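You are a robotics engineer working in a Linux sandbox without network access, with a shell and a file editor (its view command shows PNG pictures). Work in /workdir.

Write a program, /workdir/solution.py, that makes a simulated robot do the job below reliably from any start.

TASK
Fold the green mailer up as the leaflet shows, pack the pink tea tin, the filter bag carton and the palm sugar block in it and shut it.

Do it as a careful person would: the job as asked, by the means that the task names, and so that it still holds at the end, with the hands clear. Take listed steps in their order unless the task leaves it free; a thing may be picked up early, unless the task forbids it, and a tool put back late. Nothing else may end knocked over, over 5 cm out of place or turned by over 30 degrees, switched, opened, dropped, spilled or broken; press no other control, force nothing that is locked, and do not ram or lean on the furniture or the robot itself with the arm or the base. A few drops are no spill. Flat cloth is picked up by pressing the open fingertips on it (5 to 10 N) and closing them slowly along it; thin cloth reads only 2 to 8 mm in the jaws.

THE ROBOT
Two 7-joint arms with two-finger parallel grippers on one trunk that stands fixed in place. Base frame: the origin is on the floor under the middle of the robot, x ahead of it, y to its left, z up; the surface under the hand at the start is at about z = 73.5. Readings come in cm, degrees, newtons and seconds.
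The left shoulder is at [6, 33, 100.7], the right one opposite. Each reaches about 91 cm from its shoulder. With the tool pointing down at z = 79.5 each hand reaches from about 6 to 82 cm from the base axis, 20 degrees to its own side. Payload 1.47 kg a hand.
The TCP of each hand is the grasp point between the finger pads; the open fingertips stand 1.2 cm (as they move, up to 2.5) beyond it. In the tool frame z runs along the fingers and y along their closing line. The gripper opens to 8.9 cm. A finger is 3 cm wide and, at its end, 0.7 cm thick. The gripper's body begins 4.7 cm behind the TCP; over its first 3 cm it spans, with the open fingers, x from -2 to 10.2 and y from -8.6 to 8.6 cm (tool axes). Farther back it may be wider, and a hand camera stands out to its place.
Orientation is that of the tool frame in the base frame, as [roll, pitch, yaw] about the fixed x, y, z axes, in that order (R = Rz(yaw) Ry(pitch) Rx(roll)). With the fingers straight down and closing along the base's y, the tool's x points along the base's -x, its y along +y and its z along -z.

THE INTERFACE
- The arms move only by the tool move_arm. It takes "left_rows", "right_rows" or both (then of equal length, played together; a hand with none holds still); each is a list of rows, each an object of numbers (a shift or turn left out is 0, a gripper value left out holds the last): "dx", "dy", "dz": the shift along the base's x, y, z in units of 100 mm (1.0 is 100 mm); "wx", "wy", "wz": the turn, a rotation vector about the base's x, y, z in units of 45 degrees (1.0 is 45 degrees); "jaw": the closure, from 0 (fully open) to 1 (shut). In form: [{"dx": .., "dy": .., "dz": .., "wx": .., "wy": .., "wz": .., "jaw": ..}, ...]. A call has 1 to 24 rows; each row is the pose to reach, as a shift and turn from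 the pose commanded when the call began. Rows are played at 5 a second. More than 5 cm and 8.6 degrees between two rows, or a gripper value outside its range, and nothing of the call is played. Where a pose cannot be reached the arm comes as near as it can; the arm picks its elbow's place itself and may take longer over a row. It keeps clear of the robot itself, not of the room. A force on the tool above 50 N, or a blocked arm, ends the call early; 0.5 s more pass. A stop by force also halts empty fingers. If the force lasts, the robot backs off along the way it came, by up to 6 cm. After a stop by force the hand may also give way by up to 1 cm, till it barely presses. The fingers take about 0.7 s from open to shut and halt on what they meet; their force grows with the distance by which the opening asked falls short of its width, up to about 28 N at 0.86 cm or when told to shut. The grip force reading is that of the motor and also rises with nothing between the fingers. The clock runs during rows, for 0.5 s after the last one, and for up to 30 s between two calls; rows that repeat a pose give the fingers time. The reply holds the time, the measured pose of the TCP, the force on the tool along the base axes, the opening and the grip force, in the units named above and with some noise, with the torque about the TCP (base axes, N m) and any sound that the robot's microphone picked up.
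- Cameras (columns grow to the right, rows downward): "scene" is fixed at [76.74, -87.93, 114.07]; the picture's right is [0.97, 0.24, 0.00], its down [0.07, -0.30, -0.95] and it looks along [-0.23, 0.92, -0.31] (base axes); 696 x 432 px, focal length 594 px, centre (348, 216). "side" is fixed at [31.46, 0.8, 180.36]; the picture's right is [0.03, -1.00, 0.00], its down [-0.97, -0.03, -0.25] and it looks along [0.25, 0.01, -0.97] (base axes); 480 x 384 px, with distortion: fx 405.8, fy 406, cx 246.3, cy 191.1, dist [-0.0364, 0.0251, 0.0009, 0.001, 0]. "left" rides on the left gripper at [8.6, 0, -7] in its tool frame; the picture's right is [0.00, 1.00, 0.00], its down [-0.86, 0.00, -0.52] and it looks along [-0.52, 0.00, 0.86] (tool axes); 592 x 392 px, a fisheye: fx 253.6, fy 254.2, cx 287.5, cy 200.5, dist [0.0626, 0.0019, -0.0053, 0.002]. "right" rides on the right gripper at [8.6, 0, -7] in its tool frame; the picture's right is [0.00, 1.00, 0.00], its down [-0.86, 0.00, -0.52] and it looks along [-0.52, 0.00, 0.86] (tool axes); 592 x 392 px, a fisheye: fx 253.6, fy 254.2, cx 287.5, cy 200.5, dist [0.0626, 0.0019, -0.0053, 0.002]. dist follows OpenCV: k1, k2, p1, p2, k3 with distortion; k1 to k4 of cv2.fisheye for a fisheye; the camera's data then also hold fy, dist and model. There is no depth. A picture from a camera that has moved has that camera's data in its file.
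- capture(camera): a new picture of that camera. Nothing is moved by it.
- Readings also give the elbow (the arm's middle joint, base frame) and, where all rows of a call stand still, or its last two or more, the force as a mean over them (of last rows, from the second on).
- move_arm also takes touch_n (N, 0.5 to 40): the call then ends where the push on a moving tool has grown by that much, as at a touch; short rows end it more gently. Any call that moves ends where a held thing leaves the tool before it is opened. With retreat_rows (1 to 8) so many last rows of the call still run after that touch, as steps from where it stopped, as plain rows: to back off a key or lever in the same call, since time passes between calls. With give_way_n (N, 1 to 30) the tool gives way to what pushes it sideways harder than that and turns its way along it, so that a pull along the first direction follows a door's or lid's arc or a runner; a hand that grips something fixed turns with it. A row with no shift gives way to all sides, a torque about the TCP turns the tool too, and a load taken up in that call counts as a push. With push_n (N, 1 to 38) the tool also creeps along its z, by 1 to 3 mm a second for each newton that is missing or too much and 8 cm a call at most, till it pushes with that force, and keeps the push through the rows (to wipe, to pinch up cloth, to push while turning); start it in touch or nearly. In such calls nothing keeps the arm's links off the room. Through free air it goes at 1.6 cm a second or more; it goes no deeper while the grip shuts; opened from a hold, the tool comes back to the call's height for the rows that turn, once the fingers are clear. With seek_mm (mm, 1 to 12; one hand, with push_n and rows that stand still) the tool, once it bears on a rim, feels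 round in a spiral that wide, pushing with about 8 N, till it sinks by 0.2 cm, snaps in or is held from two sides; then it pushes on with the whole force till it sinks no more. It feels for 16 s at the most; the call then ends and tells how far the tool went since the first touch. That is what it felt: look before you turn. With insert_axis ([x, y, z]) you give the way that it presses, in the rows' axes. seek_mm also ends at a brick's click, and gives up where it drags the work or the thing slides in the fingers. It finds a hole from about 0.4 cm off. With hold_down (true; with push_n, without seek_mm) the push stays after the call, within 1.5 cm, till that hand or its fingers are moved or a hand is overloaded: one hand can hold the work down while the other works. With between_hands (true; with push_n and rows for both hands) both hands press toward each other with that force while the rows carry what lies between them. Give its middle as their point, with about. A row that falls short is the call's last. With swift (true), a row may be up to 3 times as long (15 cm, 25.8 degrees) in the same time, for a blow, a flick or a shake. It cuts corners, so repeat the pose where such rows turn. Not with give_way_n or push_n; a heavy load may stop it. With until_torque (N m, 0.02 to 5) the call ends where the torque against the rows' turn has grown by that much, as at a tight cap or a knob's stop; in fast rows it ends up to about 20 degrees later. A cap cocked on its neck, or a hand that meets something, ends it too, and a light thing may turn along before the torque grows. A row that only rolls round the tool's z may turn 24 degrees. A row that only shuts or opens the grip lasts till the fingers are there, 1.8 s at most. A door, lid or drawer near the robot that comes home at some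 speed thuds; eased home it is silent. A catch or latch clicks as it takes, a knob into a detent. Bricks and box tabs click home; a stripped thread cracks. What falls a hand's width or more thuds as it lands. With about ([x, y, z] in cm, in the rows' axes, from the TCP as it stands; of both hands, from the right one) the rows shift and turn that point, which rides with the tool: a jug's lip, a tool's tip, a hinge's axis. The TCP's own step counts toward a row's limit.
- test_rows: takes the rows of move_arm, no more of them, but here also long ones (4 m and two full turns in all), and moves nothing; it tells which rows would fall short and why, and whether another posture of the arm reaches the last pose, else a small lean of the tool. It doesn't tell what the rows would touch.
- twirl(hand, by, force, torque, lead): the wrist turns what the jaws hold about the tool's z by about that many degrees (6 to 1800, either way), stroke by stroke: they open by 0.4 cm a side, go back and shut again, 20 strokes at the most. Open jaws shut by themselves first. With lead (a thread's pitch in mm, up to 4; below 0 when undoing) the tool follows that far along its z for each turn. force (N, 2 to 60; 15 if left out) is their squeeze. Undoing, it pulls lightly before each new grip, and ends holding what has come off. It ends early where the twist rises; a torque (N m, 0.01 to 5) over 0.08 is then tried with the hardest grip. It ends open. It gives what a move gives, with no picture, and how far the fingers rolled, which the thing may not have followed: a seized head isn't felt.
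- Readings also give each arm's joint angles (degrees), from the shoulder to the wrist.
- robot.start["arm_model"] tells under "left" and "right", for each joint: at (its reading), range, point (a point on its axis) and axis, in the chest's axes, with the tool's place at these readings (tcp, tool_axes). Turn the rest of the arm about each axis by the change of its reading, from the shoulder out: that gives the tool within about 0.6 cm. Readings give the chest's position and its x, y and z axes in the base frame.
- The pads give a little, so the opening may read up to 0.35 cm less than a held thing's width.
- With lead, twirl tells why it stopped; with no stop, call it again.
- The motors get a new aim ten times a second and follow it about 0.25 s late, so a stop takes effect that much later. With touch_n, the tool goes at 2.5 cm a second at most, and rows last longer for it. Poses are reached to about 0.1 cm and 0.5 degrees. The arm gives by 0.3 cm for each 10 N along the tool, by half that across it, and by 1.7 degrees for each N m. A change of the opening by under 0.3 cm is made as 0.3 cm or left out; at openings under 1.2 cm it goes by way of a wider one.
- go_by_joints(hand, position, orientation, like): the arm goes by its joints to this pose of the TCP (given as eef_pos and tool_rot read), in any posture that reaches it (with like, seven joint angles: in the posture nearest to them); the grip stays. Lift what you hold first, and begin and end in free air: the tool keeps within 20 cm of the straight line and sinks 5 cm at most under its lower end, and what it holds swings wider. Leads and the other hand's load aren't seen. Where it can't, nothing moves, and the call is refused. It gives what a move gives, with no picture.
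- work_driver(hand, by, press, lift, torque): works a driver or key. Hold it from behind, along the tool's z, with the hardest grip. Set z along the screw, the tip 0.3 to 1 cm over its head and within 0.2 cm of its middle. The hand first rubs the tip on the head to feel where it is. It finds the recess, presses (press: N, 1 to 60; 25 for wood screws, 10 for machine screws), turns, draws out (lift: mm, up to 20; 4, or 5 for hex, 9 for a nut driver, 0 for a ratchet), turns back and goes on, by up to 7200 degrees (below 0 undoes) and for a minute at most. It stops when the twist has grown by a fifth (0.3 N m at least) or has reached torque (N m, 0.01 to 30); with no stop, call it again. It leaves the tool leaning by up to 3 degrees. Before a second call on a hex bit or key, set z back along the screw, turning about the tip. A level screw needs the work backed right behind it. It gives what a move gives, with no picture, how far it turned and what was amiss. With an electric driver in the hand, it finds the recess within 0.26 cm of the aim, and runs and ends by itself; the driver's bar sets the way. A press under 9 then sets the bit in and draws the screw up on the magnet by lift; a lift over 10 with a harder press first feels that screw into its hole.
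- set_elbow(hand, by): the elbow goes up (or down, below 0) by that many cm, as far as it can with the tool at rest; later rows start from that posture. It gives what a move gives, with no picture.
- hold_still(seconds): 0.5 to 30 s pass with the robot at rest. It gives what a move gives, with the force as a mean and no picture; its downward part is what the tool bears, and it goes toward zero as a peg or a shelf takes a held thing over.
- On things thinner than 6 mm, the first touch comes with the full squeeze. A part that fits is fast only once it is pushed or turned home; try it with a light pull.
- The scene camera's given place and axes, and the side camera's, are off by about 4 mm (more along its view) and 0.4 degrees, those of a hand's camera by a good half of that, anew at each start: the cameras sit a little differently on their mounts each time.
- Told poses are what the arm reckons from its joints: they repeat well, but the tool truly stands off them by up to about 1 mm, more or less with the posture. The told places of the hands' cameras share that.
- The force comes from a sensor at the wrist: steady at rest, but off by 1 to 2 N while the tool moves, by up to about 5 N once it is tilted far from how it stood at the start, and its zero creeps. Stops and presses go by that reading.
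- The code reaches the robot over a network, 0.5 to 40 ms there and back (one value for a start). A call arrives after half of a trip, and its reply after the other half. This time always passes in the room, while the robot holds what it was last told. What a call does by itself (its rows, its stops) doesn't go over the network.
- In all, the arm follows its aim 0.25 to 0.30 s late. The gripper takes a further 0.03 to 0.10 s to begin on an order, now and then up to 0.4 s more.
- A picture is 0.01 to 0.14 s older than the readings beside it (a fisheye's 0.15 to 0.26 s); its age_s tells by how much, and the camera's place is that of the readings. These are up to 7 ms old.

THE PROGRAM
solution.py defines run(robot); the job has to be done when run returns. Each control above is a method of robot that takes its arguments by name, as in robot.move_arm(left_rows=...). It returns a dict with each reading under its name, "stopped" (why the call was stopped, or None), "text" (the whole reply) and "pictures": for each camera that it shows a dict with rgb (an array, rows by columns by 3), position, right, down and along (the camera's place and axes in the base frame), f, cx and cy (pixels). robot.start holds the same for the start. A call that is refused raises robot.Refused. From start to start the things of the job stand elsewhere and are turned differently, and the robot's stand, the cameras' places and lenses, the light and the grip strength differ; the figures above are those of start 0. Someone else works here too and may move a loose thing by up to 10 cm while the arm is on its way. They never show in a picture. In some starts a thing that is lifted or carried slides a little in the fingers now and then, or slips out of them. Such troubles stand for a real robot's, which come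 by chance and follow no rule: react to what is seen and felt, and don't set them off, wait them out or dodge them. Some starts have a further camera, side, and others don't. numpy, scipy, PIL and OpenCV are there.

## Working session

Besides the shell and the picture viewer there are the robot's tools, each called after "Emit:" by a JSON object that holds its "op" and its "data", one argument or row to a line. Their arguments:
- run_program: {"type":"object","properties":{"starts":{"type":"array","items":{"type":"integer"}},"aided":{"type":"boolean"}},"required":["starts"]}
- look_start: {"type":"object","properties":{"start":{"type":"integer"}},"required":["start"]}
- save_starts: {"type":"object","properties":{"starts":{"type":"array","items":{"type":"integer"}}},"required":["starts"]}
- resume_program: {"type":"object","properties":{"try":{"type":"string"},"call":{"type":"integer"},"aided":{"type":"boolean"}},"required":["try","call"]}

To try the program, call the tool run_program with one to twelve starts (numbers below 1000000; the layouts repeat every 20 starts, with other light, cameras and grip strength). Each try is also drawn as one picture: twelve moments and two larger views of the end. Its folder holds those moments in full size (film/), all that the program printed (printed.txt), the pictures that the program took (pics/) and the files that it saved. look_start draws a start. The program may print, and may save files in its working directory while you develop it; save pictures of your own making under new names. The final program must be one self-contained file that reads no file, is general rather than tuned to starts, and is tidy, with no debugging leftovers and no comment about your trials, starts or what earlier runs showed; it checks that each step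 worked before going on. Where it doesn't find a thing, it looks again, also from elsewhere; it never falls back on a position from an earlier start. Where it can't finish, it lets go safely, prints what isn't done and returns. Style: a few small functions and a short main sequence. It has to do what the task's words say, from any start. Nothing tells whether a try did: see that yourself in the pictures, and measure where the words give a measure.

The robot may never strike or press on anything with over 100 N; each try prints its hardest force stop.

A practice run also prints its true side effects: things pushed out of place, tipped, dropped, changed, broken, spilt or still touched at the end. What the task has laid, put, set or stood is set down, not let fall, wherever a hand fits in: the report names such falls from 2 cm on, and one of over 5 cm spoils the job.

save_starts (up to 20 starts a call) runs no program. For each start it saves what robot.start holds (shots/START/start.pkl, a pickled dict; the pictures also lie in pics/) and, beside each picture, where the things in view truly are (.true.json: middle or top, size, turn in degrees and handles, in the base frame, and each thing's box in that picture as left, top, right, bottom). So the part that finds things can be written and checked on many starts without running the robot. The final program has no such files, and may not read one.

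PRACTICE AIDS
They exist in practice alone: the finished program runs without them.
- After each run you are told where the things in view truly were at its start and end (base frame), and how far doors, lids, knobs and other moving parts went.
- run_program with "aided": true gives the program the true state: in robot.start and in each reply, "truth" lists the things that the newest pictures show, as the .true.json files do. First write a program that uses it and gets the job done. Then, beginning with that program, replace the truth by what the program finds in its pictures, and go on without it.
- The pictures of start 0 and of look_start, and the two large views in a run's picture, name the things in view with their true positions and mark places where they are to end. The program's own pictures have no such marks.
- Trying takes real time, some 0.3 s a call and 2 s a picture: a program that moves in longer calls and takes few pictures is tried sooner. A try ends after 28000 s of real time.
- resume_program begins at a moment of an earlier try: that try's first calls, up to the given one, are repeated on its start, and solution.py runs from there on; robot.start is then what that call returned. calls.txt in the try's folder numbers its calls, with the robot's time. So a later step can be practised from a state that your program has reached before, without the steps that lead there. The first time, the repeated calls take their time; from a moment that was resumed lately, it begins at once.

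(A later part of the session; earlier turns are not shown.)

View /workdir/runs/111_start209/film.png

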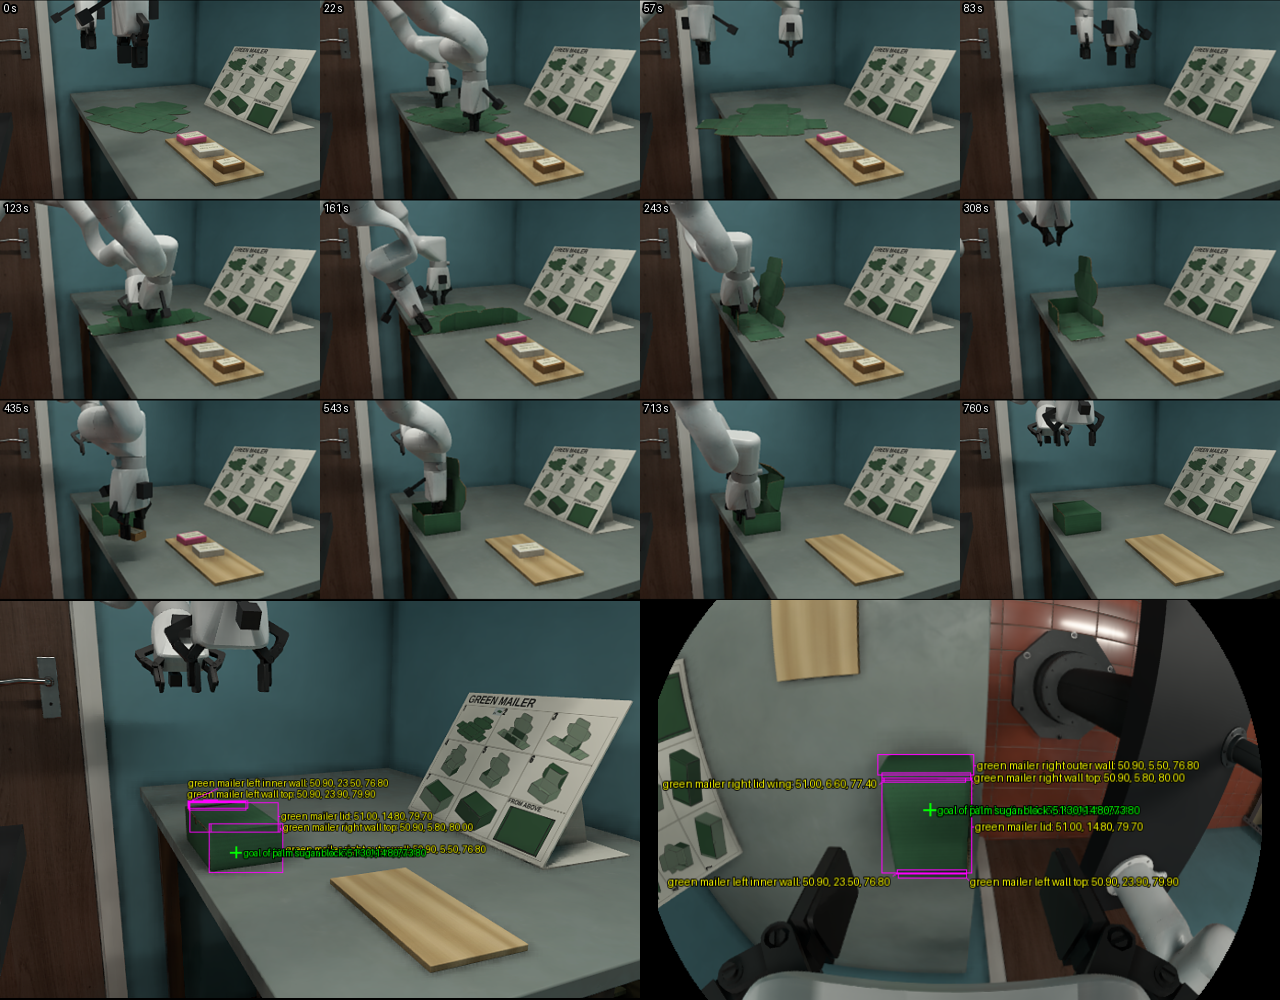

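View /workdir/runs/111_start205/film.png

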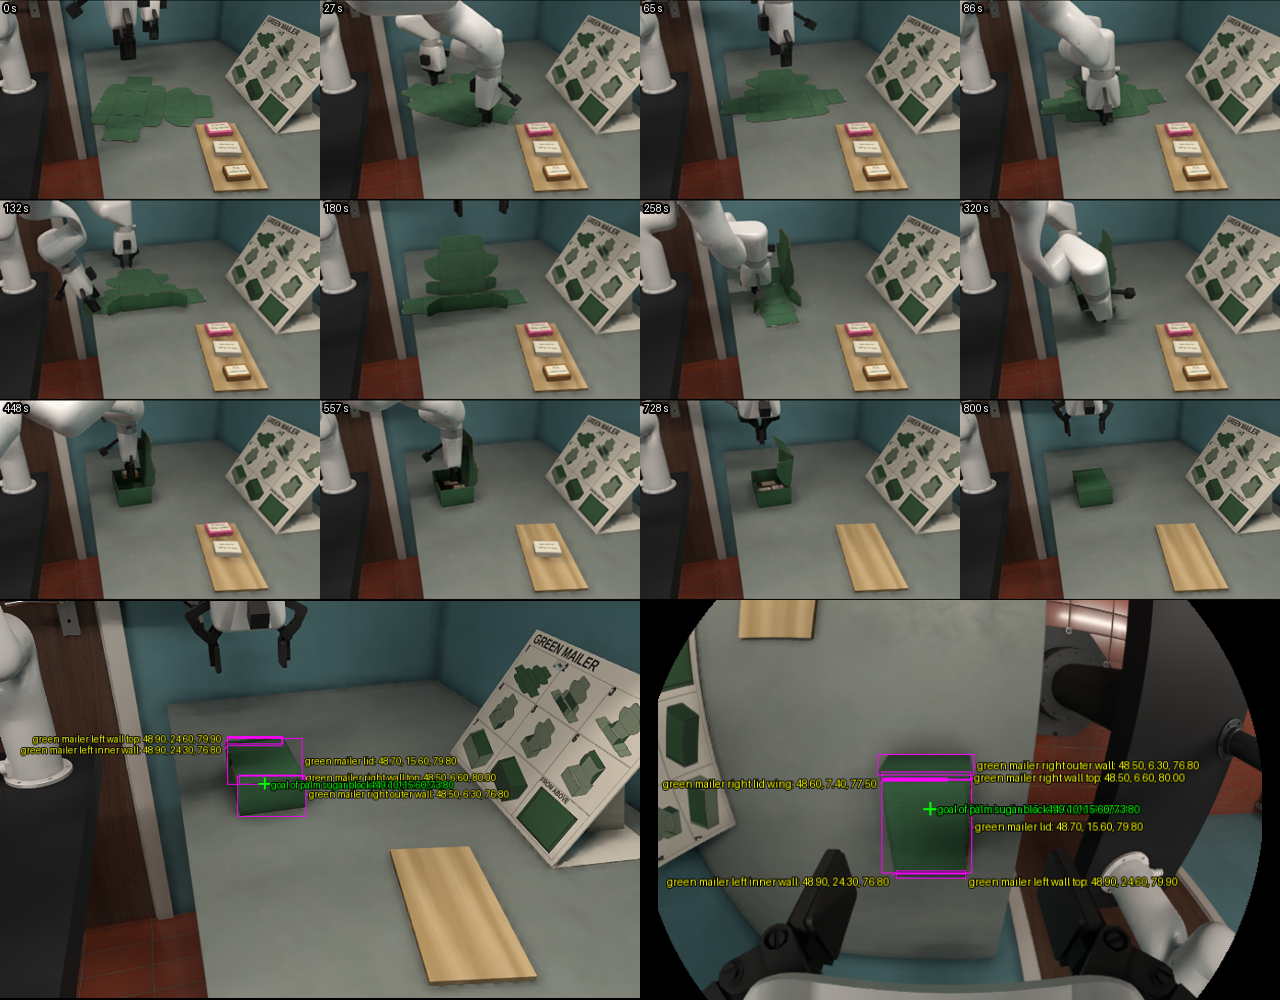

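Emit:
{"op": "run_program", "data": {
  "starts": [210,211,212,213,214,215,216,217,218,219],
  "aided": false
}}

```text
start 210: the program ran to its end; ended at 794 s after 459 calls; force stops 0; side effects: none; picture: runs/112_start210/film.png
truly, at the start (base frame, cm): green mailer middle [44.9, 34.2, 73.6], turned -133.0 degrees; pink tea tin middle [61.7, -3.6, 75.4], turned 163.0 degrees; green mailer inside top [45.2, 34.0, 73.8], turned -133.0 degrees; filter bag carton middle [58.5, -12.0, 75.3], turned 154.0 degrees; palm sugar block middle [55.3, -20.5, 75.3], turned 162.0 degrees; green mailer back wall middle [51.6, 28.1, 73.6], turned to -0.0 degrees (shut 90.0, open 0.0); green mailer front wall middle [38.3, 40.4, 73.6], turned to 0.0 degrees (shut 90.0, open 0.0); green mailer right outer wall middle [36.5, 25.1, 73.6], turned to -0.0 degrees (shut 90.0, open 0.0); green mailer left outer wall middle [53.4, 43.4, 73.6], turned to -0.0 degrees (shut 90.0, open 0.0); green mailer right back ear middle [43.6, 19.7, 73.6], turned to 0.0 degrees (shut 90.0, open 0.0); order board middle [58.5, -12.0, 73.9], turned 159.0 degrees; green mailer right front ear middle [30.5, 31.8, 73.6], turned to -0.0 degrees (shut 90.0, open 0.0); green mailer left back ear middle [59.4, 36.7, 73.6], turned to 0.0 degrees (shut 90.0, open 0.0); green mailer left front ear middle [46.3, 48.8, 73.6], turned to -0.0 degrees (shut 90.0, open 0.0); green mailer right wall top middle [34.1, 22.5, 73.6], turned to 0.0 degrees (shut 90.0, open 0.0); green mailer left wall top middle [55.8, 46.0, 73.6], turned to 0.0 degrees (shut 90.0, open 0.0)
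truly, at the end (base frame, cm): green mailer middle [48.1, 17.2, 73.6], turned -90.0 degrees; pink tea tin middle [51.0, 15.9, 74.8], turned -92.0 degrees; green mailer inside top [48.5, 17.2, 73.8], turned -90.0 degrees; filter bag carton middle [45.8, 15.8, 74.7], turned -90.0 degrees; palm sugar block middle [48.4, 22.6, 74.7], turned -179.0 degrees; green mailer right wall top middle [48.0, 8.1, 80.0], turned to 89.1 degrees (shut 90.0, open 0.0); green mailer left wall top middle [48.1, 26.2, 79.9], turned to 93.0 degrees (shut 90.0, open 0.0); green mailer right lid wing middle [48.1, 8.9, 77.5], turned to 89.0 degrees (shut 90.0, open 0.0); green mailer left lid wing middle [48.1, 25.4, 77.5], turned to 89.0 degrees (shut 90.0, open 0.0); green mailer right front ear middle [44.7, 8.2, 76.7], turned to 89.5 degrees (shut 90.0, open 0.0); green mailer right outer wall middle [48.0, 7.8, 76.8], turned to 89.6 degrees (shut 90.0, open 0.0); green mailer left front ear middle [44.8, 26.2, 76.7], turned to 89.5 degrees (shut 90.0, open 0.0); green mailer left outer wall middle [48.1, 26.5, 76.8], turned to 89.6 degrees (shut 90.0, open 0.0); green mailer right inner wall middle [48.0, 8.5, 76.9], turned to 90.3 degrees (shut 90.0, open 0.0); green mailer left inner wall middle [48.1, 25.8, 76.8], turned to 86.3 degrees (shut 90.0, open 0.0); green mailer lid middle [48.1, 17.2, 79.8], turned to 90.0 degrees (shut 90.0, open 0.0)
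truly, parts that move: green mailer back wall turns from 90 (shut) to 0 (open) degrees: -0 at the start, -0.1 to 154.8 on the way, 91.2 at the end; green mailer front wall turns from 90 (shut) to 0 (open) degrees: 0 at the start, 0 to 152.3 on the way, 89.2 at the end; green mailer right outer wall turns from 90 (shut) to 0 (open) degrees: -0 at the start, -0 to 90.4 on the way, 89.6 at the end; green mailer left outer wall turns from 90 (shut) to 0 (open) degrees: -0 at the start, -1.1 to 90.4 on the way, 89.6 at the end; green mailer right back ear turns from 90 (shut) to 0 (open) degrees: 0 at the start, -54.2 to 158.9 on the way, 89.5 at the end; green mailer right front ear turns from 90 (shut) to 0 (open) degrees: -0 at the start, -49.2 to 152.4 on the way, 89.5 at the end; green mailer left back ear turns from 90 (shut) to 0 (open) degrees: 0 at the start, -54.2 to 155.8 on the way, 89.5 at the end; green mailer left front ear turns from 90 (shut) to 0 (open) degrees: -0 at the start, -49.2 to 153.3 on the way, 89.5 at the end
pack: the palm sugar block lay too close to something
The mailer is folded, packed and shut.

start 211: the program ran to its end; ended at 128 s after 89 calls; force stops 0; side effects: none; picture: runs/112_start211/film.png
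truly, at the start (base frame, cm): green mailer middle [60.5, 26.4, 73.6], turned -99.0 degrees; pink tea tin middle [56.9, -26.9, 75.4], turned 3.0 degrees; green mailer inside top [60.9, 26.3, 73.8], turned -99.0 degrees; filter bag carton middle [57.1, -17.9, 75.3], turned -6.0 degrees; palm sugar block middle [57.3, -8.9, 75.3], turned 2.0 degrees; green mailer right front ear middle [49.8, 16.4, 73.6], turned to -0.0 degrees (shut 90.0, open 0.0); green mailer front wall middle [51.6, 27.8, 73.6], turned to 0.0 degrees (shut 90.0, open 0.0); green mailer right outer wall middle [58.5, 14.0, 73.6], turned to -0.0 degrees (shut 90.0, open 0.0); green mailer right wall top middle [57.9, 10.6, 73.6], turned to 0.0 degrees (shut 90.0, open 0.0); green mailer right inner wall middle [57.3, 7.2, 73.6], turned to 0.0 degrees (shut 90.0, open 0.0); green mailer left front ear middle [53.6, 39.3, 73.6], turned to -0.0 degrees (shut 90.0, open 0.0); green mailer right back ear middle [67.4, 13.4, 73.6], turned to 0.0 degrees (shut 90.0, open 0.0); green mailer back wall middle [69.5, 24.9, 73.6], turned to -0.0 degrees (shut 90.0, open 0.0); green mailer left outer wall middle [62.6, 38.7, 73.6], turned to -0.0 degrees (shut 90.0, open 0.0); order board middle [57.1, -17.9, 73.9], turned -1.0 degrees; green mailer left wall top middle [63.1, 42.1, 73.6], turned to 0.0 degrees (shut 90.0, open 0.0)
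truly, at the end (base frame, cm): green mailer middle [54.0, 17.4, 73.7], turned -29.0 degrees; pink tea tin middle [56.9, -26.9, 75.4], turned 3.0 degrees; green mailer inside top [54.2, 17.8, 73.8], turned -29.0 degrees; filter bag carton middle [57.1, -17.9, 75.3], turned -6.0 degrees; palm sugar block middle [57.3, -8.9, 75.3], turned 2.0 degrees; green mailer left back ear middle [48.2, 30.9, 73.7], turned to 0.0 degrees (shut 90.0, open 0.0); order board middle [57.1, -17.9, 73.9], turned -1.0 degrees; green mailer left lid wing middle [53.6, 38.3, 73.7], turned to -0.0 degrees (shut 90.0, open 0.0); green mailer back wall middle [58.4, 25.4, 73.7], turned to -0.0 degrees (shut 90.0, open 0.0); green mailer left outer wall middle [43.1, 23.5, 73.7], turned to -0.0 degrees (shut 90.0, open 0.0); green mailer lid middle [62.7, 33.1, 73.7], turned to -0.0 degrees (shut 90.0, open 0.0); green mailer left wall top middle [40.1, 25.2, 73.7], turned to 0.1 degrees (shut 90.0, open 0.0); green mailer left inner wall middle [37.1, 26.8, 73.7], turned to -0.0 degrees (shut 90.0, open 0.0); green mailer tuck flap middle [66.9, 40.6, 73.7], turned to 0.1 degrees (shut 90.0, open 0.0); green mailer left front ear middle [39.6, 15.3, 73.7], turned to 0.0 degrees (shut 90.0, open 0.0)
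truly, parts that move: green mailer right front ear turns from 90 (shut) to 0 (open) degrees: -0 at the start, -0 to -0 on the way, 0 at the end; green mailer front wall turns from 90 (shut) to 0 (open) degrees: 0 at the start, 0 to 0 on the way, 0 at the end; green mailer right outer wall turns from 90 (shut) to 0 (open) degrees: -0 at the start, -0 to -0 on the way, -0 at the end; green mailer right wall top turns from 90 (shut) to 0 (open) degrees: 0 at the start, 0 to 0.3 on the way, 0.3 at the end; green mailer right inner wall turns from 90 (shut) to 0 (open) degrees: 0 at the start, 0 to 0 on the way, 0 at the end; green mailer left front ear turns from 90 (shut) to 0 (open) degrees: -0 at the start, -0 to -0 on the way, 0 at the end; green mailer right back ear turns from 90 (shut) to 0 (open) degrees: 0 at the start, 0 to 0 on the way, 0 at the end; green mailer back wall turns from 90 (shut) to 0 (open) degrees: -0 at the start, -0 to -0 on the way, -0 at the end
calibrate: the hands cannot reach two corners of the blank
calibrate: the hands cannot reach two corners of the blank
calibrate: the hands cannot reach two corners of the blank
calibrate: the hands cannot reach two corners of the blank
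calibrate: the hands cannot reach two corners of the blank
calibrate: the hands cannot reach two corners of the blank
calibrate: the hands cannot reach two corners of the blank
calibrate: the hands cannot reach two corners of the blank
Not done: line the blank up, raise the front wall, raise the back wall, close the left side, close the right side, pack the palm sugar block, pack the pink tea tin, pack the filter bag carton, make room for the lid, crease the tuck, fold the right wing, fold the left wing, shut the lid

start 212: the program ran to its end; ended at 922 s after 542 calls; force stops 0; side effects: none; picture: runs/112_start212/film.png
truly, at the start (base frame, cm): green mailer middle [49.6, 13.2, 73.6], turned 67.0 degrees; pink tea tin middle [60.2, -12.9, 75.4], turned -179.0 degrees; green mailer inside top [49.2, 13.4, 73.8], turned 67.0 degrees; filter bag carton middle [59.7, -21.8, 75.3], turned 172.0 degrees; palm sugar block middle [59.2, -30.8, 75.3], turned 180.0 degrees; green mailer back wall middle [41.2, 16.8, 73.6], turned to -0.0 degrees (shut 90.0, open 0.0); green mailer lid middle [33.1, 20.3, 73.6], turned to -0.0 degrees (shut 90.0, open 0.0); green mailer left back ear middle [36.8, 6.1, 73.6], turned to 0.0 degrees (shut 90.0, open 0.0); green mailer right back ear middle [46.0, 27.4, 73.6], turned to 0.0 degrees (shut 90.0, open 0.0); green mailer left outer wall middle [44.6, 1.7, 73.6], turned to -0.0 degrees (shut 90.0, open 0.0); green mailer right outer wall middle [54.5, 24.7, 73.6], turned to -0.0 degrees (shut 90.0, open 0.0); green mailer front wall middle [57.8, 9.6, 73.6], turned to 0.0 degrees (shut 90.0, open 0.0); green mailer left lid wing middle [28.8, 10.7, 73.6], turned to 0.0 degrees (shut 90.0, open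 0.0); green mailer right lid wing middle [37.2, 30.0, 73.6], turned to 0.0 degrees (shut 90.0, open 0.0); green mailer left wall top middle [43.2, -1.5, 73.6], turned to 0.0 degrees (shut 90.0, open 0.0); green mailer right wall top middle [55.9, 27.9, 73.6], turned to 0.0 degrees (shut 90.0, open 0.0)
truly, at the end (base frame, cm): green mailer middle [48.8, 17.2, 73.6], turned -89.0 degrees; pink tea tin middle [51.7, 16.2, 74.8], turned -89.0 degrees; green mailer inside top [49.2, 17.2, 73.8], turned -89.0 degrees; filter bag carton middle [46.6, 15.7, 74.7], turned -89.0 degrees; palm sugar block middle [48.9, 22.7, 74.7], turned 1.0 degrees; green mailer right wall top middle [49.0, 8.2, 80.0], turned to 87.7 degrees (shut 90.0, open 0.0); green mailer left wall top middle [48.7, 26.2, 79.9], turned to 92.2 degrees (shut 90.0, open 0.0); green mailer right lid wing middle [49.0, 9.0, 77.6], turned to 89.0 degrees (shut 90.0, open 0.0); green mailer left lid wing middle [48.7, 25.4, 77.6], turned to 89.3 degrees (shut 90.0, open 0.0); green mailer right outer wall middle [49.0, 7.9, 76.8], turned to 89.6 degrees (shut 90.0, open 0.0); green mailer right front ear middle [45.7, 8.1, 76.7], turned to 89.5 degrees (shut 90.0, open 0.0); green mailer right inner wall middle [49.0, 8.6, 76.9], turned to 91.7 degrees (shut 90.0, open 0.0); green mailer left outer wall middle [48.7, 26.6, 76.8], turned to 89.6 degrees (shut 90.0, open 0.0); green mailer left front ear middle [45.4, 26.2, 76.7], turned to 89.5 degrees (shut 90.0, open 0.0); green mailer left inner wall middle [48.7, 25.8, 76.8], turned to 87.2 degrees (shut 90.0, open 0.0); green mailer lid middle [48.9, 17.2, 79.9], turned to 89.6 degrees (shut 90.0, open 0.0)
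truly, parts that move: green mailer back wall turns from 90 (shut) to 0 (open) degrees: -0 at the start, -0 to 154.3 on the way, 90.8 at the end; green mailer lid turns from 90 (shut) to 0 (open) degrees: -0 at the start, -25.8 to 89.7 on the way, 89.6 at the end; green mailer left back ear turns from 90 (shut) to 0 (open) degrees: 0 at the start, -52.3 to 156.4 on the way, 89.5 at the end; green mailer right back ear turns from 90 (shut) to 0 (open) degrees: 0 at the start, -52.3 to 160.7 on the way, 89.5 at the end; green mailer left outer wall turns from 90 (shut) to 0 (open) degrees: -0 at the start, -0.2 to 90.4 on the way, 89.6 at the end; green mailer right outer wall turns from 90 (shut) to 0 (open) degrees: -0 at the start, -0 to 90.4 on the way, 89.6 at the end; green mailer front wall turns from 90 (shut) to 0 (open) degrees: 0 at the start, 0 to 151.8 on the way, 89.5 at the end; green mailer left lid wing turns from 90 (shut) to 0 (open) degrees: 0 at the start, 0 to 153.8 on the way, 89.3 at the end
calibrate: the blank does not line up
The mailer is folded, packed and shut.

start 213: the program ran to its end; ended at 761 s after 441 calls; force stops 0; side effects: none; picture: runs/112_start213/film.png
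truly, at the start (base frame, cm): green mailer middle [46.3, 15.0, 73.6], turned -79.0 degrees; pink tea tin middle [64.9, -21.4, 75.4], turned 125.0 degrees; green mailer inside top [46.7, 15.1, 73.8], turned -79.0 degrees; filter bag carton middle [57.1, -26.0, 75.3], turned 116.0 degrees; palm sugar block middle [49.4, -30.6, 75.3], turned 124.0 degrees; order board middle [57.1, -26.0, 73.9], turned 121.0 degrees; green mailer front wall middle [37.4, 13.4, 73.6], turned to 0.0 degrees (shut 90.0, open 0.0); green mailer right inner wall middle [49.8, -4.1, 73.6], turned to 0.0 degrees (shut 90.0, open 0.0); green mailer right front ear middle [39.6, 2.0, 73.6], turned to -0.0 degrees (shut 90.0, open 0.0); green mailer left front ear middle [35.4, 24.8, 73.6], turned to -0.0 degrees (shut 90.0, open 0.0); green mailer right wall top middle [49.2, -0.7, 73.6], turned to 0.0 degrees (shut 90.0, open 0.0); green mailer right outer wall middle [48.6, 2.7, 73.6], turned to -0.0 degrees (shut 90.0, open 0.0); green mailer left outer wall middle [44.0, 27.3, 73.6], turned to -0.0 degrees (shut 90.0, open 0.0); green mailer back wall middle [55.2, 16.7, 73.6], turned to -0.0 degrees (shut 90.0, open 0.0); green mailer left wall top middle [43.4, 30.7, 73.6], turned to 0.0 degrees (shut 90.0, open 0.0); green mailer right back ear middle [57.2, 5.2, 73.6], turned to 0.0 degrees (shut 90.0, open 0.0)
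truly, at the end (base frame, cm): green mailer middle [48.2, 15.3, 73.6], turned -90.0 degrees; pink tea tin middle [51.2, 14.1, 74.8], turned -90.0 degrees; green mailer inside top [48.6, 15.3, 73.8], turned -90.0 degrees; filter bag carton middle [45.8, 14.0, 74.7], turned -89.0 degrees; palm sugar block middle [48.3, 20.6, 74.7], turned 180.0 degrees; green mailer right wall top middle [48.2, 6.2, 79.9], turned to 90.5 degrees (shut 90.0, open 0.0); green mailer left wall top middle [48.2, 24.3, 79.9], turned to 92.5 degrees (shut 90.0, open 0.0); green mailer right lid wing middle [48.3, 7.1, 77.4], turned to 90.2 degrees (shut 90.0, open 0.0); green mailer left lid wing middle [48.3, 23.5, 77.4], turned to 89.5 degrees (shut 90.0, open 0.0); green mailer right outer wall middle [48.2, 5.9, 76.8], turned to 89.6 degrees (shut 90.0, open 0.0); green mailer right front ear middle [44.9, 6.2, 76.7], turned to 89.5 degrees (shut 90.0, open 0.0); green mailer left outer wall middle [48.2, 24.6, 76.8], turned to 89.6 degrees (shut 90.0, open 0.0); green mailer left front ear middle [44.9, 24.3, 76.7], turned to 89.5 degrees (shut 90.0, open 0.0); green mailer right inner wall middle [48.2, 6.6, 76.8], turned to 88.9 degrees (shut 90.0, open 0.0); green mailer left inner wall middle [48.2, 23.9, 76.8], turned to 86.9 degrees (shut 90.0, open 0.0); green mailer lid middle [48.2, 15.3, 79.8], turned to 90.9 degrees (shut 90.0, open 0.0)
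truly, parts that move: green mailer front wall turns from 90 (shut) to 0 (open) degrees: 0 at the start, 0 to 153 on the way, 89.4 at the end; green mailer right inner wall turns from 90 (shut) to 0 (open) degrees: 0 at the start, 0 to 107.5 on the way, 88.9 at the end; green mailer right front ear turns from 90 (shut) to 0 (open) degrees: -0 at the start, -51.6 to 155.9 on the way, 89.5 at the end; green mailer left front ear turns from 90 (shut) to 0 (open) degrees: -0 at the start, -51.6 to 151.1 on the way, 89.5 at the end; green mailer right wall top turns from 90 (shut) to 0 (open) degrees: 0 at the start, 0 to 99 on the way, 90.5 at the end; green mailer right outer wall turns from 90 (shut) to 0 (open) degrees: -0 at the start, -0 to 90.4 on the way, 89.6 at the end; green mailer left outer wall turns from 90 (shut) to 0 (open) degrees: -0 at the start, -0.1 to 90.4 on the way, 89.6 at the end; green mailer back wall turns from 90 (shut) to 0 (open) degrees: -0 at the start, -0 to 152.4 on the way, 90.9 at the end
pack: the filter bag carton has slipped from the fingers
The mailer is folded, packed and shut.

start 214: the program ran to its end; ended at 701 s after 401 calls; force stops 0; side effects: none; picture: runs/112_start214/film.png
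truly, at the start (base frame, cm): green mailer middle [56.7, 8.7, 73.6], turned -4.0 degrees; pink tea tin middle [52.9, -27.1, 75.4], turned -98.0 degrees; green mailer inside top [56.8, 9.1, 73.8], turned -4.0 degrees; filter bag carton middle [61.7, -28.9, 75.3], turned -107.0 degrees; palm sugar block middle [70.5, -30.8, 75.3], turned -99.0 degrees; green mailer left outer wall middle [44.3, 9.7, 73.6], turned to -0.0 degrees (shut 90.0, open 0.0); green mailer left wall top middle [40.8, 9.9, 73.6], turned to -0.0 degrees (shut 90.0, open 0.0); green mailer left inner wall middle [37.4, 10.2, 73.6], turned to -0.0 degrees (shut 90.0, open 0.0); green mailer left back ear middle [45.8, 18.5, 73.6], turned to 0.0 degrees (shut 90.0, open 0.0); green mailer left front ear middle [44.5, 0.7, 73.6], turned to -0.0 degrees (shut 90.0, open 0.0); green mailer back wall middle [57.4, 17.7, 73.6], turned to -0.0 degrees (shut 90.0, open 0.0); green mailer front wall middle [56.0, -0.3, 73.6], turned to 0.0 degrees (shut 90.0, open 0.0); green mailer left lid wing middle [47.6, 27.5, 73.6], turned to 0.0 degrees (shut 90.0, open 0.0); order board middle [61.7, -28.9, 73.9], turned -102.0 degrees; green mailer lid middle [58.1, 26.6, 73.6], turned to -0.0 degrees (shut 90.0, open 0.0); green mailer right outer wall middle [69.2, 7.8, 73.6], turned to -0.0 degrees (shut 90.0, open 0.0)
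truly, at the end (base frame, cm): green mailer middle [48.4, 15.3, 73.6], turned -91.0 degrees; pink tea tin middle [51.6, 14.1, 74.8], turned 89.0 degrees; filter bag carton middle [46.0, 14.0, 74.7], turned 90.0 degrees; palm sugar block middle [49.0, 20.6, 74.7], turned -2.0 degrees; green mailer right wall top middle [48.2, 6.3, 80.0], turned to 89.8 degrees (shut 90.0, open 0.0); green mailer left wall top middle [48.6, 24.3, 79.9], turned to 92.1 degrees (shut 90.0, open 0.0); green mailer left lid wing middle [48.6, 23.6, 77.5], turned to 89.0 degrees (shut 90.0, open 0.0); green mailer right lid wing middle [48.3, 7.1, 77.5], turned to 89.0 degrees (shut 90.0, open 0.0); green mailer left front ear middle [45.3, 24.4, 76.7], turned to 89.5 degrees (shut 90.0, open 0.0); green mailer left outer wall middle [48.6, 24.7, 76.8], turned to 89.6 degrees (shut 90.0, open 0.0); green mailer right front ear middle [44.9, 6.4, 76.7], turned to 89.5 degrees (shut 90.0, open 0.0); green mailer right outer wall middle [48.2, 6.0, 76.8], turned to 89.6 degrees (shut 90.0, open 0.0); green mailer left inner wall middle [48.6, 24.0, 76.8], turned to 87.2 degrees (shut 90.0, open 0.0); green mailer right inner wall middle [48.3, 6.7, 76.9], turned to 89.5 degrees (shut 90.0, open 0.0); green mailer lid middle [48.5, 15.3, 79.8], turned to 90.3 degrees (shut 90.0, open 0.0); green mailer right back ear middle [51.5, 6.2, 76.6], turned to 89.5 degrees (shut 90.0, open 0.0)
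truly, parts that move: green mailer left outer wall turns from 90 (shut) to 0 (open) degrees: -0 at the start, -0.3 to 90.4 on the way, 89.6 at the end; green mailer left wall top turns from 90 (shut) to 0 (open) degrees: -0 at the start, -0.6 to 98.8 on the way, 92.1 at the end; green mailer left inner wall turns from 90 (shut) to 0 (open) degrees: -0 at the start, -0 to 107.3 on the way, 87.2 at the end; green mailer left back ear turns from 90 (shut) to 0 (open) degrees: 0 at the start, -49.4 to 156 on the way, 89.5 at the end; green mailer left front ear turns from 90 (shut) to 0 (open) degrees: -0 at the start, -51.9 to 151.1 on the way, 89.5 at the end; green mailer back wall turns from 90 (shut) to 0 (open) degrees: -0 at the start, -0 to 153.5 on the way, 91.1 at the end; green mailer front wall turns from 90 (shut) to 0 (open) degrees: 0 at the start, 0 to 153.1 on the way, 89.2 at the end; green mailer left lid wing turns from 90 (shut) to 0 (open) degrees: 0 at the start, -0.1 to 154 on the way, 89 at the end
The mailer is folded, packed and shut.

start 215: the program ran to its end; ended at 738 s after 428 calls; force stops 0; side effects: none; picture: runs/112_start215/film.png
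truly, at the start (base frame, cm): green mailer middle [40.8, 27.4, 73.6], turned -155.0 degrees; pink tea tin middle [64.4, -21.6, 75.4], turned 57.0 degrees; green mailer inside top [40.9, 27.0, 73.8], turned -155.0 degrees; filter bag carton middle [57.3, -16.1, 75.3], turned 48.0 degrees; palm sugar block middle [50.2, -10.7, 75.3], turned 56.0 degrees; order board middle [57.3, -16.1, 73.9], turned 53.0 degrees; green mailer tuck flap middle [51.9, 3.3, 73.6], turned to -0.0 degrees (shut 90.0, open 0.0); green mailer back wall middle [44.6, 19.1, 73.6], turned to -0.0 degrees (shut 90.0, open 0.0); green mailer right outer wall middle [29.4, 22.1, 73.6], turned to -0.0 degrees (shut 90.0, open 0.0); green mailer right lid wing middle [38.8, 6.6, 73.6], turned to 0.0 degrees (shut 90.0, open 0.0); green mailer right back ear middle [34.0, 14.4, 73.6], turned to 0.0 degrees (shut 90.0, open 0.0); green mailer front wall middle [37.0, 35.6, 73.6], turned to 0.0 degrees (shut 90.0, open 0.0); green mailer right wall top middle [26.3, 20.7, 73.6], turned to -0.0 degrees (shut 90.0, open 0.0); green mailer right front ear middle [26.5, 30.6, 73.6], turned to -0.0 degrees (shut 90.0, open 0.0); green mailer left outer wall middle [52.1, 32.6, 73.6], turned to -0.0 degrees (shut 90.0, open 0.0); green mailer left back ear middle [55.1, 24.1, 73.6], turned to 0.0 degrees (shut 90.0, open 0.0)
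truly, at the end (base frame, cm): green mailer middle [48.7, 17.5, 73.6], turned -90.0 degrees; pink tea tin middle [51.7, 16.1, 74.8], turned 89.0 degrees; green mailer inside top [49.1, 17.5, 73.8], turned -90.0 degrees; filter bag carton middle [46.7, 16.0, 74.7], turned 90.0 degrees; palm sugar block middle [49.0, 22.9, 74.7], turned 180.0 degrees; green mailer right wall top middle [48.7, 8.4, 79.9], turned to 91.3 degrees (shut 90.0, open 0.0); green mailer left wall top middle [48.7, 26.5, 79.9], turned to 92.7 degrees (shut 90.0, open 0.0); green mailer right lid wing middle [48.7, 9.2, 77.5], turned to 89.0 degrees (shut 90.0, open 0.0); green mailer left lid wing middle [48.7, 25.7, 77.5], turned to 89.2 degrees (shut 90.0, open 0.0); green mailer right outer wall middle [48.7, 8.1, 76.8], turned to 89.6 degrees (shut 90.0, open 0.0); green mailer right inner wall middle [48.7, 8.8, 76.8], turned to 88.0 degrees (shut 90.0, open 0.0); green mailer left outer wall middle [48.7, 26.8, 76.8], turned to 89.6 degrees (shut 90.0, open 0.0); green mailer left front ear middle [45.4, 26.5, 76.7], turned to 89.5 degrees (shut 90.0, open 0.0); green mailer left inner wall middle [48.7, 26.1, 76.8], turned to 86.6 degrees (shut 90.0, open 0.0); green mailer lid middle [48.7, 17.5, 79.8], turned to 90.5 degrees (shut 90.0, open 0.0); green mailer right back ear middle [51.9, 8.4, 76.6], turned to 89.5 degrees (shut 90.0, open 0.0)
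truly, parts that move: green mailer tuck flap turns from 90 (shut) to 0 (open) degrees: -0 at the start, -0 to 119.6 on the way, 89.2 at the end; green mailer back wall turns from 90 (shut) to 0 (open) degrees: -0 at the start, -0 to 153.3 on the way, 91.1 at the end; green mailer right outer wall turns from 90 (shut) to 0 (open) degrees: -0 at the start, -0 to 90.4 on the way, 89.6 at the end; green mailer right lid wing turns from 90 (shut) to 0 (open) degrees: 0 at the start, -1.7 to 151 on the way, 89 at the end; green mailer right back ear turns from 90 (shut) to 0 (open) degrees: 0 at the start, -48.7 to 160 on the way, 89.5 at the end; green mailer front wall turns from 90 (shut) to 0 (open) degrees: 0 at the start, 0 to 154.9 on the way, 89.2 at the end; green mailer right wall top turns from 90 (shut) to 0 (open) degrees: -0 at the start, -0 to 98 on the way, 91.3 at the end; green mailer right front ear turns from 90 (shut) to 0 (open) degrees: -0 at the start, -58.3 to 150.9 on the way, 89.5 at the end
The mailer is folded, packed and shut.

start 216: the program ran to its end; ended at 772 s after 441 calls; force stops 1, the hardest at 50 N; side effects: none; picture: runs/112_start216/film.png
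truly, at the start (base frame, cm): green mailer middle [50.2, 12.3, 73.6], turned 1.0 degrees; pink tea tin middle [57.5, -29.0, 75.4], turned 13.0 degrees; green mailer inside top [50.2, 12.7, 73.8], turned 1.0 degrees; filter bag carton middle [56.1, -20.1, 75.3], turned 4.0 degrees; palm sugar block middle [54.7, -11.2, 75.3], turned 12.0 degrees; green mailer left outer wall middle [37.7, 12.0, 73.6], turned to -0.0 degrees (shut 90.0, open 0.0); green mailer left back ear middle [38.4, 21.0, 73.6], turned to 0.0 degrees (shut 90.0, open 0.0); green mailer back wall middle [50.0, 21.4, 73.6], turned to -0.0 degrees (shut 90.0, open 0.0); green mailer left wall top middle [34.2, 11.9, 73.6], turned to -0.0 degrees (shut 90.0, open 0.0); green mailer left inner wall middle [30.8, 11.9, 73.6], turned to -0.0 degrees (shut 90.0, open 0.0); green mailer left front ear middle [38.8, 3.1, 73.6], turned to -0.0 degrees (shut 90.0, open 0.0); green mailer front wall middle [50.4, 3.3, 73.6], turned to 0.0 degrees (shut 90.0, open 0.0); green mailer left lid wing middle [39.3, 30.1, 73.6], turned to 0.0 degrees (shut 90.0, open 0.0); green mailer lid middle [49.8, 30.3, 73.6], turned to -0.0 degrees (shut 90.0, open 0.0); green mailer right back ear middle [61.6, 21.5, 73.6], turned to 0.0 degrees (shut 90.0, open 0.0); green mailer right outer wall middle [62.7, 12.6, 73.6], turned to -0.0 degrees (shut 90.0, open 0.0)
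truly, at the end (base frame, cm): green mailer middle [49.3, 17.6, 73.6], turned -91.0 degrees; pink tea tin middle [52.3, 16.5, 74.8], turned 91.0 degrees; green mailer inside top [49.7, 17.6, 73.8], turned -91.0 degrees; filter bag carton middle [46.9, 16.4, 74.7], turned 89.0 degrees; palm sugar block middle [49.6, 23.0, 74.7], turned 178.0 degrees; green mailer right wall top middle [49.2, 8.6, 80.0], turned to 83.5 degrees (shut 90.0, open 0.0); green mailer left wall top middle [49.4, 26.7, 79.9], turned to 91.9 degrees (shut 90.0, open 0.0); green mailer right lid wing middle [49.3, 9.4, 77.4], turned to 89.1 degrees (shut 90.0, open 0.0); green mailer left lid wing middle [49.5, 25.8, 77.4], turned to 91.4 degrees (shut 90.0, open 0.0); green mailer right front ear middle [45.9, 8.7, 76.7], turned to 89.5 degrees (shut 90.0, open 0.0); green mailer right outer wall middle [49.2, 8.3, 76.8], turned to 89.6 degrees (shut 90.0, open 0.0); green mailer right inner wall middle [49.2, 9.0, 76.9], turned to 95.8 degrees (shut 90.0, open 0.0); green mailer left outer wall middle [49.4, 27.0, 76.8], turned to 89.6 degrees (shut 90.0, open 0.0); green mailer left front ear middle [46.1, 26.7, 76.7], turned to 89.5 degrees (shut 90.0, open 0.0); green mailer left inner wall middle [49.4, 26.3, 76.8], turned to 87.5 degrees (shut 90.0, open 0.0); green mailer lid middle [49.4, 17.6, 79.7], turned to 91.4 degrees (shut 90.0, open 0.0)
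truly, parts that move: green mailer left outer wall turns from 90 (shut) to 0 (open) degrees: -0 at the start, -0.3 to 90.4 on the way, 89.6 at the end; green mailer left back ear turns from 90 (shut) to 0 (open) degrees: 0 at the start, -50.6 to 155.7 on the way, 89.5 at the end; green mailer back wall turns from 90 (shut) to 0 (open) degrees: -0 at the start, -0 to 153.8 on the way, 90.9 at the end; green mailer left wall top turns from 90 (shut) to 0 (open) degrees: -0 at the start, -0.4 to 99.2 on the way, 91.9 at the end; green mailer left inner wall turns from 90 (shut) to 0 (open) degrees: -0 at the start, -0 to 110.1 on the way, 87.5 at the end; green mailer left front ear turns from 90 (shut) to 0 (open) degrees: -0 at the start, -45.7 to 152.6 on the way, 89.5 at the end; green mailer front wall turns from 90 (shut) to 0 (open) degrees: 0 at the start, 0 to 151.4 on the way, 89.5 at the end; green mailer left lid wing turns from 90 (shut) to 0 (open) degrees: 0 at the start, 0 to 156.6 on the way, 91.4 at the end
shut: the tuck does not go in
The mailer is folded, packed and shut.

start 217: the program ran to its end; ended at 725 s after 424 calls; force stops 0; side effects: none; picture: runs/112_start217/film.png
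truly, at the start (base frame, cm): green mailer middle [57.2, 8.1, 73.6], turned -132.0 degrees; pink tea tin middle [52.8, -23.8, 75.4], turned -101.0 degrees; green mailer inside top [57.5, 7.8, 73.8], turned -132.0 degrees; filter bag carton middle [61.5, -26.1, 75.3], turned -110.0 degrees; palm sugar block middle [70.2, -28.5, 75.3], turned -102.0 degrees; green mailer front wall middle [50.5, 14.1, 73.6], turned to 0.0 degrees (shut 90.0, open 0.0); green mailer right front ear middle [42.8, 5.5, 73.6], turned to -0.0 degrees (shut 90.0, open 0.0); green mailer right outer wall middle [48.8, -1.2, 73.6], turned to -0.0 degrees (shut 90.0, open 0.0); green mailer right wall top middle [46.5, -3.8, 73.6], turned to 0.0 degrees (shut 90.0, open 0.0); green mailer left front ear middle [58.4, 22.7, 73.6], turned to -0.0 degrees (shut 90.0, open 0.0); green mailer right inner wall middle [44.2, -6.3, 73.6], turned to 0.0 degrees (shut 90.0, open 0.0); green mailer right back ear middle [56.0, -6.5, 73.6], turned to 0.0 degrees (shut 90.0, open 0.0); green mailer back wall middle [63.9, 2.0, 73.6], turned to -0.0 degrees (shut 90.0, open 0.0); green mailer left outer wall middle [65.6, 17.4, 73.6], turned to -0.0 degrees (shut 90.0, open 0.0); green mailer left wall top middle [67.9, 19.9, 73.6], turned to 0.0 degrees (shut 90.0, open 0.0); green mailer left back ear middle [71.6, 10.7, 73.6], turned to 0.0 degrees (shut 90.0, open 0.0)
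truly, at the end (base frame, cm): green mailer middle [49.2, 15.1, 73.6], turned -90.0 degrees; pink tea tin middle [52.1, 13.9, 74.8], turned 91.0 degrees; green mailer inside top [49.6, 15.1, 73.8], turned -90.0 degrees; filter bag carton middle [47.2, 13.8, 74.7], turned 90.0 degrees; palm sugar block middle [49.6, 20.4, 74.7], turned -2.0 degrees; green mailer right wall top middle [49.1, 6.1, 80.0], turned to 90.2 degrees (shut 90.0, open 0.0); green mailer left wall top middle [49.2, 24.1, 79.9], turned to 92.1 degrees (shut 90.0, open 0.0); green mailer right lid wing middle [49.2, 6.9, 77.4], turned to 89.7 degrees (shut 90.0, open 0.0); green mailer left lid wing middle [49.3, 23.3, 77.4], turned to 89.0 degrees (shut 90.0, open 0.0); green mailer right outer wall middle [49.1, 5.7, 76.8], turned to 89.6 degrees (shut 90.0, open 0.0); green mailer right front ear middle [45.8, 6.1, 76.7], turned to 89.5 degrees (shut 90.0, open 0.0); green mailer right inner wall middle [49.1, 6.5, 76.8], turned to 89.1 degrees (shut 90.0, open 0.0); green mailer left outer wall middle [49.2, 24.4, 76.8], turned to 89.6 degrees (shut 90.0, open 0.0); green mailer left front ear middle [45.9, 24.1, 76.7], turned to 89.5 degrees (shut 90.0, open 0.0); green mailer left inner wall middle [49.2, 23.7, 76.8], turned to 87.3 degrees (shut 90.0, open 0.0); green mailer lid middle [49.2, 15.1, 79.7], turned to 91.2 degrees (shut 90.0, open 0.0)
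truly, parts that move: green mailer front wall turns from 90 (shut) to 0 (open) degrees: 0 at the start, -0.3 to 153 on the way, 89.4 at the end; green mailer right front ear turns from 90 (shut) to 0 (open) degrees: -0 at the start, -51.8 to 151.2 on the way, 89.5 at the end; green mailer right outer wall turns from 90 (shut) to 0 (open) degrees: -0 at the start, -0 to 90.4 on the way, 89.6 at the end; green mailer right wall top turns from 90 (shut) to 0 (open) degrees: 0 at the start, 0 to 98.1 on the way, 90.2 at the end; green mailer left front ear turns from 90 (shut) to 0 (open) degrees: -0 at the start, -51.8 to 149 on the way, 89.5 at the end; green mailer right inner wall turns from 90 (shut) to 0 (open) degrees: 0 at the start, 0 to 109.6 on the way, 89.1 at the end; green mailer right back ear turns from 90 (shut) to 0 (open) degrees: 0 at the start, -53.2 to 160.4 on the way, 89.5 at the end; green mailer back wall turns from 90 (shut) to 0 (open) degrees: -0 at the start, -0 to 154.5 on the way, 91 at the end
The mailer is folded, packed and shut.

start 218: the program ran to its end; ended at 739 s after 437 calls; force stops 1, the hardest at 50 N; side effects: none; picture: runs/112_start218/film.png
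truly, at the start (base frame, cm): green mailer middle [56.0, 22.9, 73.6], turned -58.0 degrees; pink tea tin middle [58.8, -12.5, 75.4], turned 141.0 degrees; green mailer inside top [56.4, 23.1, 73.8], turned -58.0 degrees; filter bag carton middle [52.7, -19.2, 75.3], turned 132.0 degrees; palm sugar block middle [46.7, -25.8, 75.3], turned 140.0 degrees; green mailer front wall middle [48.4, 18.1, 73.6], turned to 0.0 degrees (shut 90.0, open 0.0); order board middle [52.7, -19.2, 73.9], turned 137.0 degrees; green mailer left front ear middle [42.3, 28.1, 73.6], turned to -0.0 degrees (shut 90.0, open 0.0); green mailer left outer wall middle [49.4, 33.5, 73.6], turned to -0.0 degrees (shut 90.0, open 0.0); green mailer right front ear middle [54.6, 8.3, 73.6], turned to -0.0 degrees (shut 90.0, open 0.0); green mailer left wall top middle [47.6, 36.5, 73.6], turned to 0.0 degrees (shut 90.0, open 0.0); green mailer left inner wall middle [45.8, 39.4, 73.6], turned to 0.0 degrees (shut 90.0, open 0.0); green mailer right outer wall middle [62.6, 12.3, 73.6], turned to -0.0 degrees (shut 90.0, open 0.0); green mailer back wall middle [63.7, 27.7, 73.6], turned to -0.0 degrees (shut 90.0, open 0.0); green mailer left back ear middle [57.5, 37.5, 73.6], turned to 0.0 degrees (shut 90.0, open 0.0); green mailer right wall top middle [64.4, 9.3, 73.6], turned to 0.0 degrees (shut 90.0, open 0.0)
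truly, at the end (base frame, cm): green mailer middle [49.1, 17.5, 73.6], turned -89.0 degrees; pink tea tin middle [52.0, 16.4, 74.8], turned -88.0 degrees; green mailer inside top [49.5, 17.5, 73.8], turned -89.0 degrees; filter bag carton middle [46.8, 15.9, 74.7], turned -89.0 degrees; green mailer right wall top middle [49.2, 8.4, 80.0], turned to 87.9 degrees (shut 90.0, open 0.0); green mailer left wall top middle [48.9, 26.5, 79.9], turned to 91.7 degrees (shut 90.0, open 0.0); green mailer right lid wing middle [49.2, 9.2, 77.4], turned to 89.1 degrees (shut 90.0, open 0.0); green mailer left lid wing middle [49.0, 25.7, 77.5], turned to 89.4 degrees (shut 90.0, open 0.0); green mailer right front ear middle [45.9, 8.4, 76.7], turned to 89.5 degrees (shut 90.0, open 0.0); green mailer right outer wall middle [49.2, 8.1, 76.8], turned to 89.6 degrees (shut 90.0, open 0.0); green mailer right inner wall middle [49.2, 8.8, 76.9], turned to 91.5 degrees (shut 90.0, open 0.0); green mailer left outer wall middle [48.9, 26.8, 76.8], turned to 89.6 degrees (shut 90.0, open 0.0); green mailer left front ear middle [45.6, 26.4, 76.7], turned to 89.5 degrees (shut 90.0, open 0.0); green mailer left inner wall middle [48.9, 26.1, 76.8], turned to 87.6 degrees (shut 90.0, open 0.0); green mailer lid middle [49.1, 17.5, 79.8], turned to 90.6 degrees (shut 90.0, open 0.0); green mailer right back ear middle [52.4, 8.5, 76.6], turned to 89.5 degrees (shut 90.0, open 0.0)
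truly, parts that move: green mailer front wall turns from 90 (shut) to 0 (open) degrees: 0 at the start, 0 to 153.5 on the way, 89.4 at the end; green mailer left front ear turns from 90 (shut) to 0 (open) degrees: -0 at the start, -53.5 to 149.1 on the way, 89.5 at the end; green mailer left outer wall turns from 90 (shut) to 0 (open) degrees: -0 at the start, -0.4 to 90.4 on the way, 89.6 at the end; green mailer right front ear turns from 90 (shut) to 0 (open) degrees: -0 at the start, -53.5 to 149 on the way, 89.5 at the end; green mailer left wall top turns from 90 (shut) to 0 (open) degrees: 0 at the start, -0.5 to 98 on the way, 91.7 at the end; green mailer left inner wall turns from 90 (shut) to 0 (open) degrees: 0 at the start, 0 to 106.7 on the way, 87.6 at the end; green mailer right outer wall turns from 90 (shut) to 0 (open) degrees: -0 at the start, -0 to 90.4 on the way, 89.6 at the end; green mailer back wall turns from 90 (shut) to 0 (open) degrees: -0 at the start, -0 to 154 on the way, 91 at the end
shut: a move fell short: stopped in row 8 (right hand): the force on the tool passed its limit at 50 N (the readings are from after the stop); the commanded pose is now the measured one
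The mailer is folded, packed and shut.

start 219: the program ran to its end; ended at 762 s after 444 calls; force stops 0; side effects: none; picture: runs/112_start219/film.png
truly, at the start (base frame, cm): green mailer middle [41.4, 22.1, 73.6], turned -40.0 degrees; pink tea tin middle [62.0, -19.5, 75.4], turned -13.0 degrees; green mailer inside top [41.7, 22.4, 73.8], turned -40.0 degrees; filter bag carton middle [64.7, -10.9, 75.3], turned -22.0 degrees; palm sugar block middle [67.3, -2.3, 75.3], turned -14.0 degrees; green mailer back wall middle [47.3, 29.0, 73.6], turned to -0.0 degrees (shut 90.0, open 0.0); green mailer right back ear middle [56.1, 21.5, 73.6], turned to 0.0 degrees (shut 90.0, open 0.0); green mailer lid middle [53.0, 35.8, 73.6], turned to -0.0 degrees (shut 90.0, open 0.0); green mailer right outer wall middle [51.0, 14.1, 73.6], turned to -0.0 degrees (shut 90.0, open 0.0); green mailer left back ear middle [38.2, 36.4, 73.6], turned to 0.0 degrees (shut 90.0, open 0.0); green mailer front wall middle [35.7, 15.2, 73.6], turned to 0.0 degrees (shut 90.0, open 0.0); green mailer left outer wall middle [31.8, 30.1, 73.6], turned to -0.0 degrees (shut 90.0, open 0.0); green mailer right lid wing middle [61.1, 29.1, 73.6], turned to 0.0 degrees (shut 90.0, open 0.0); green mailer right wall top middle [53.7, 11.8, 73.6], turned to 0.0 degrees (shut 90.0, open 0.0); green mailer left lid wing middle [44.9, 42.7, 73.6], turned to 0.0 degrees (shut 90.0, open 0.0); order board middle [64.7, -10.9, 73.9], turned -17.0 degrees
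truly, at the end (base frame, cm): green mailer middle [48.8, 17.2, 73.6], turned -89.0 degrees; pink tea tin middle [51.9, 16.1, 74.8], turned 91.0 degrees; green mailer inside top [49.2, 17.2, 73.8], turned -89.0 degrees; filter bag carton middle [46.7, 15.6, 74.7], turned 91.0 degrees; palm sugar block middle [48.9, 22.5, 74.7], turned -179.0 degrees; green mailer right wall top middle [48.9, 8.1, 80.0], turned to 90.2 degrees (shut 90.0, open 0.0); green mailer left wall top middle [48.7, 26.2, 80.0], turned to 86.4 degrees (shut 90.0, open 0.0); green mailer right lid wing middle [48.9, 8.9, 77.4], turned to 89.0 degrees (shut 90.0, open 0.0); green mailer left lid wing middle [48.8, 25.4, 77.4], turned to 89.0 degrees (shut 90.0, open 0.0); green mailer right front ear middle [45.6, 8.1, 76.7], turned to 89.5 degrees (shut 90.0, open 0.0); green mailer right outer wall middle [48.9, 7.8, 76.8], turned to 89.6 degrees (shut 90.0, open 0.0); green mailer left outer wall middle [48.7, 26.5, 76.8], turned to 89.6 degrees (shut 90.0, open 0.0); green mailer right inner wall middle [48.9, 8.5, 76.8], turned to 89.2 degrees (shut 90.0, open 0.0); green mailer left front ear middle [45.4, 26.1, 76.7], turned to 89.5 degrees (shut 90.0, open 0.0); green mailer left inner wall middle [48.7, 25.8, 76.9], turned to 92.9 degrees (shut 90.0, open 0.0); green mailer lid middle [48.8, 17.2, 79.8], turned to 90.8 degrees (shut 90.0, open 0.0)
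truly, parts that move: green mailer back wall turns from 90 (shut) to 0 (open) degrees: -0 at the start, -0 to 154.7 on the way, 91 at the end; green mailer right back ear turns from 90 (shut) to 0 (open) degrees: 0 at the start, -53.6 to 160.5 on the way, 89.5 at the end; green mailer lid turns from 90 (shut) to 0 (open) degrees: -0 at the start, -25.8 to 90.8 on the way, 90.8 at the end; green mailer right outer wall turns from 90 (shut) to 0 (open) degrees: -0 at the start, -0 to 90.4 on the way, 89.6 at the end; green mailer left back ear turns from 90 (shut) to 0 (open) degrees: 0 at the start, -53.6 to 154.2 on the way, 89.5 at the end; green mailer front wall turns from 90 (shut) to 0 (open) degrees: 0 at the start, 0 to 153.1 on the way, 89.3 at the end; green mailer left outer wall turns from 90 (shut) to 0 (open) degrees: -0 at the start, -0.2 to 90.4 on the way, 89.6 at the end; green mailer right lid wing turns from 90 (shut) to 0 (open) degrees: 0 at the start, -2 to 147.2 on the way, 89 at the end
pack: the filter bag carton has slipped from the fingers
The mailer is folded, packed and shut.
```

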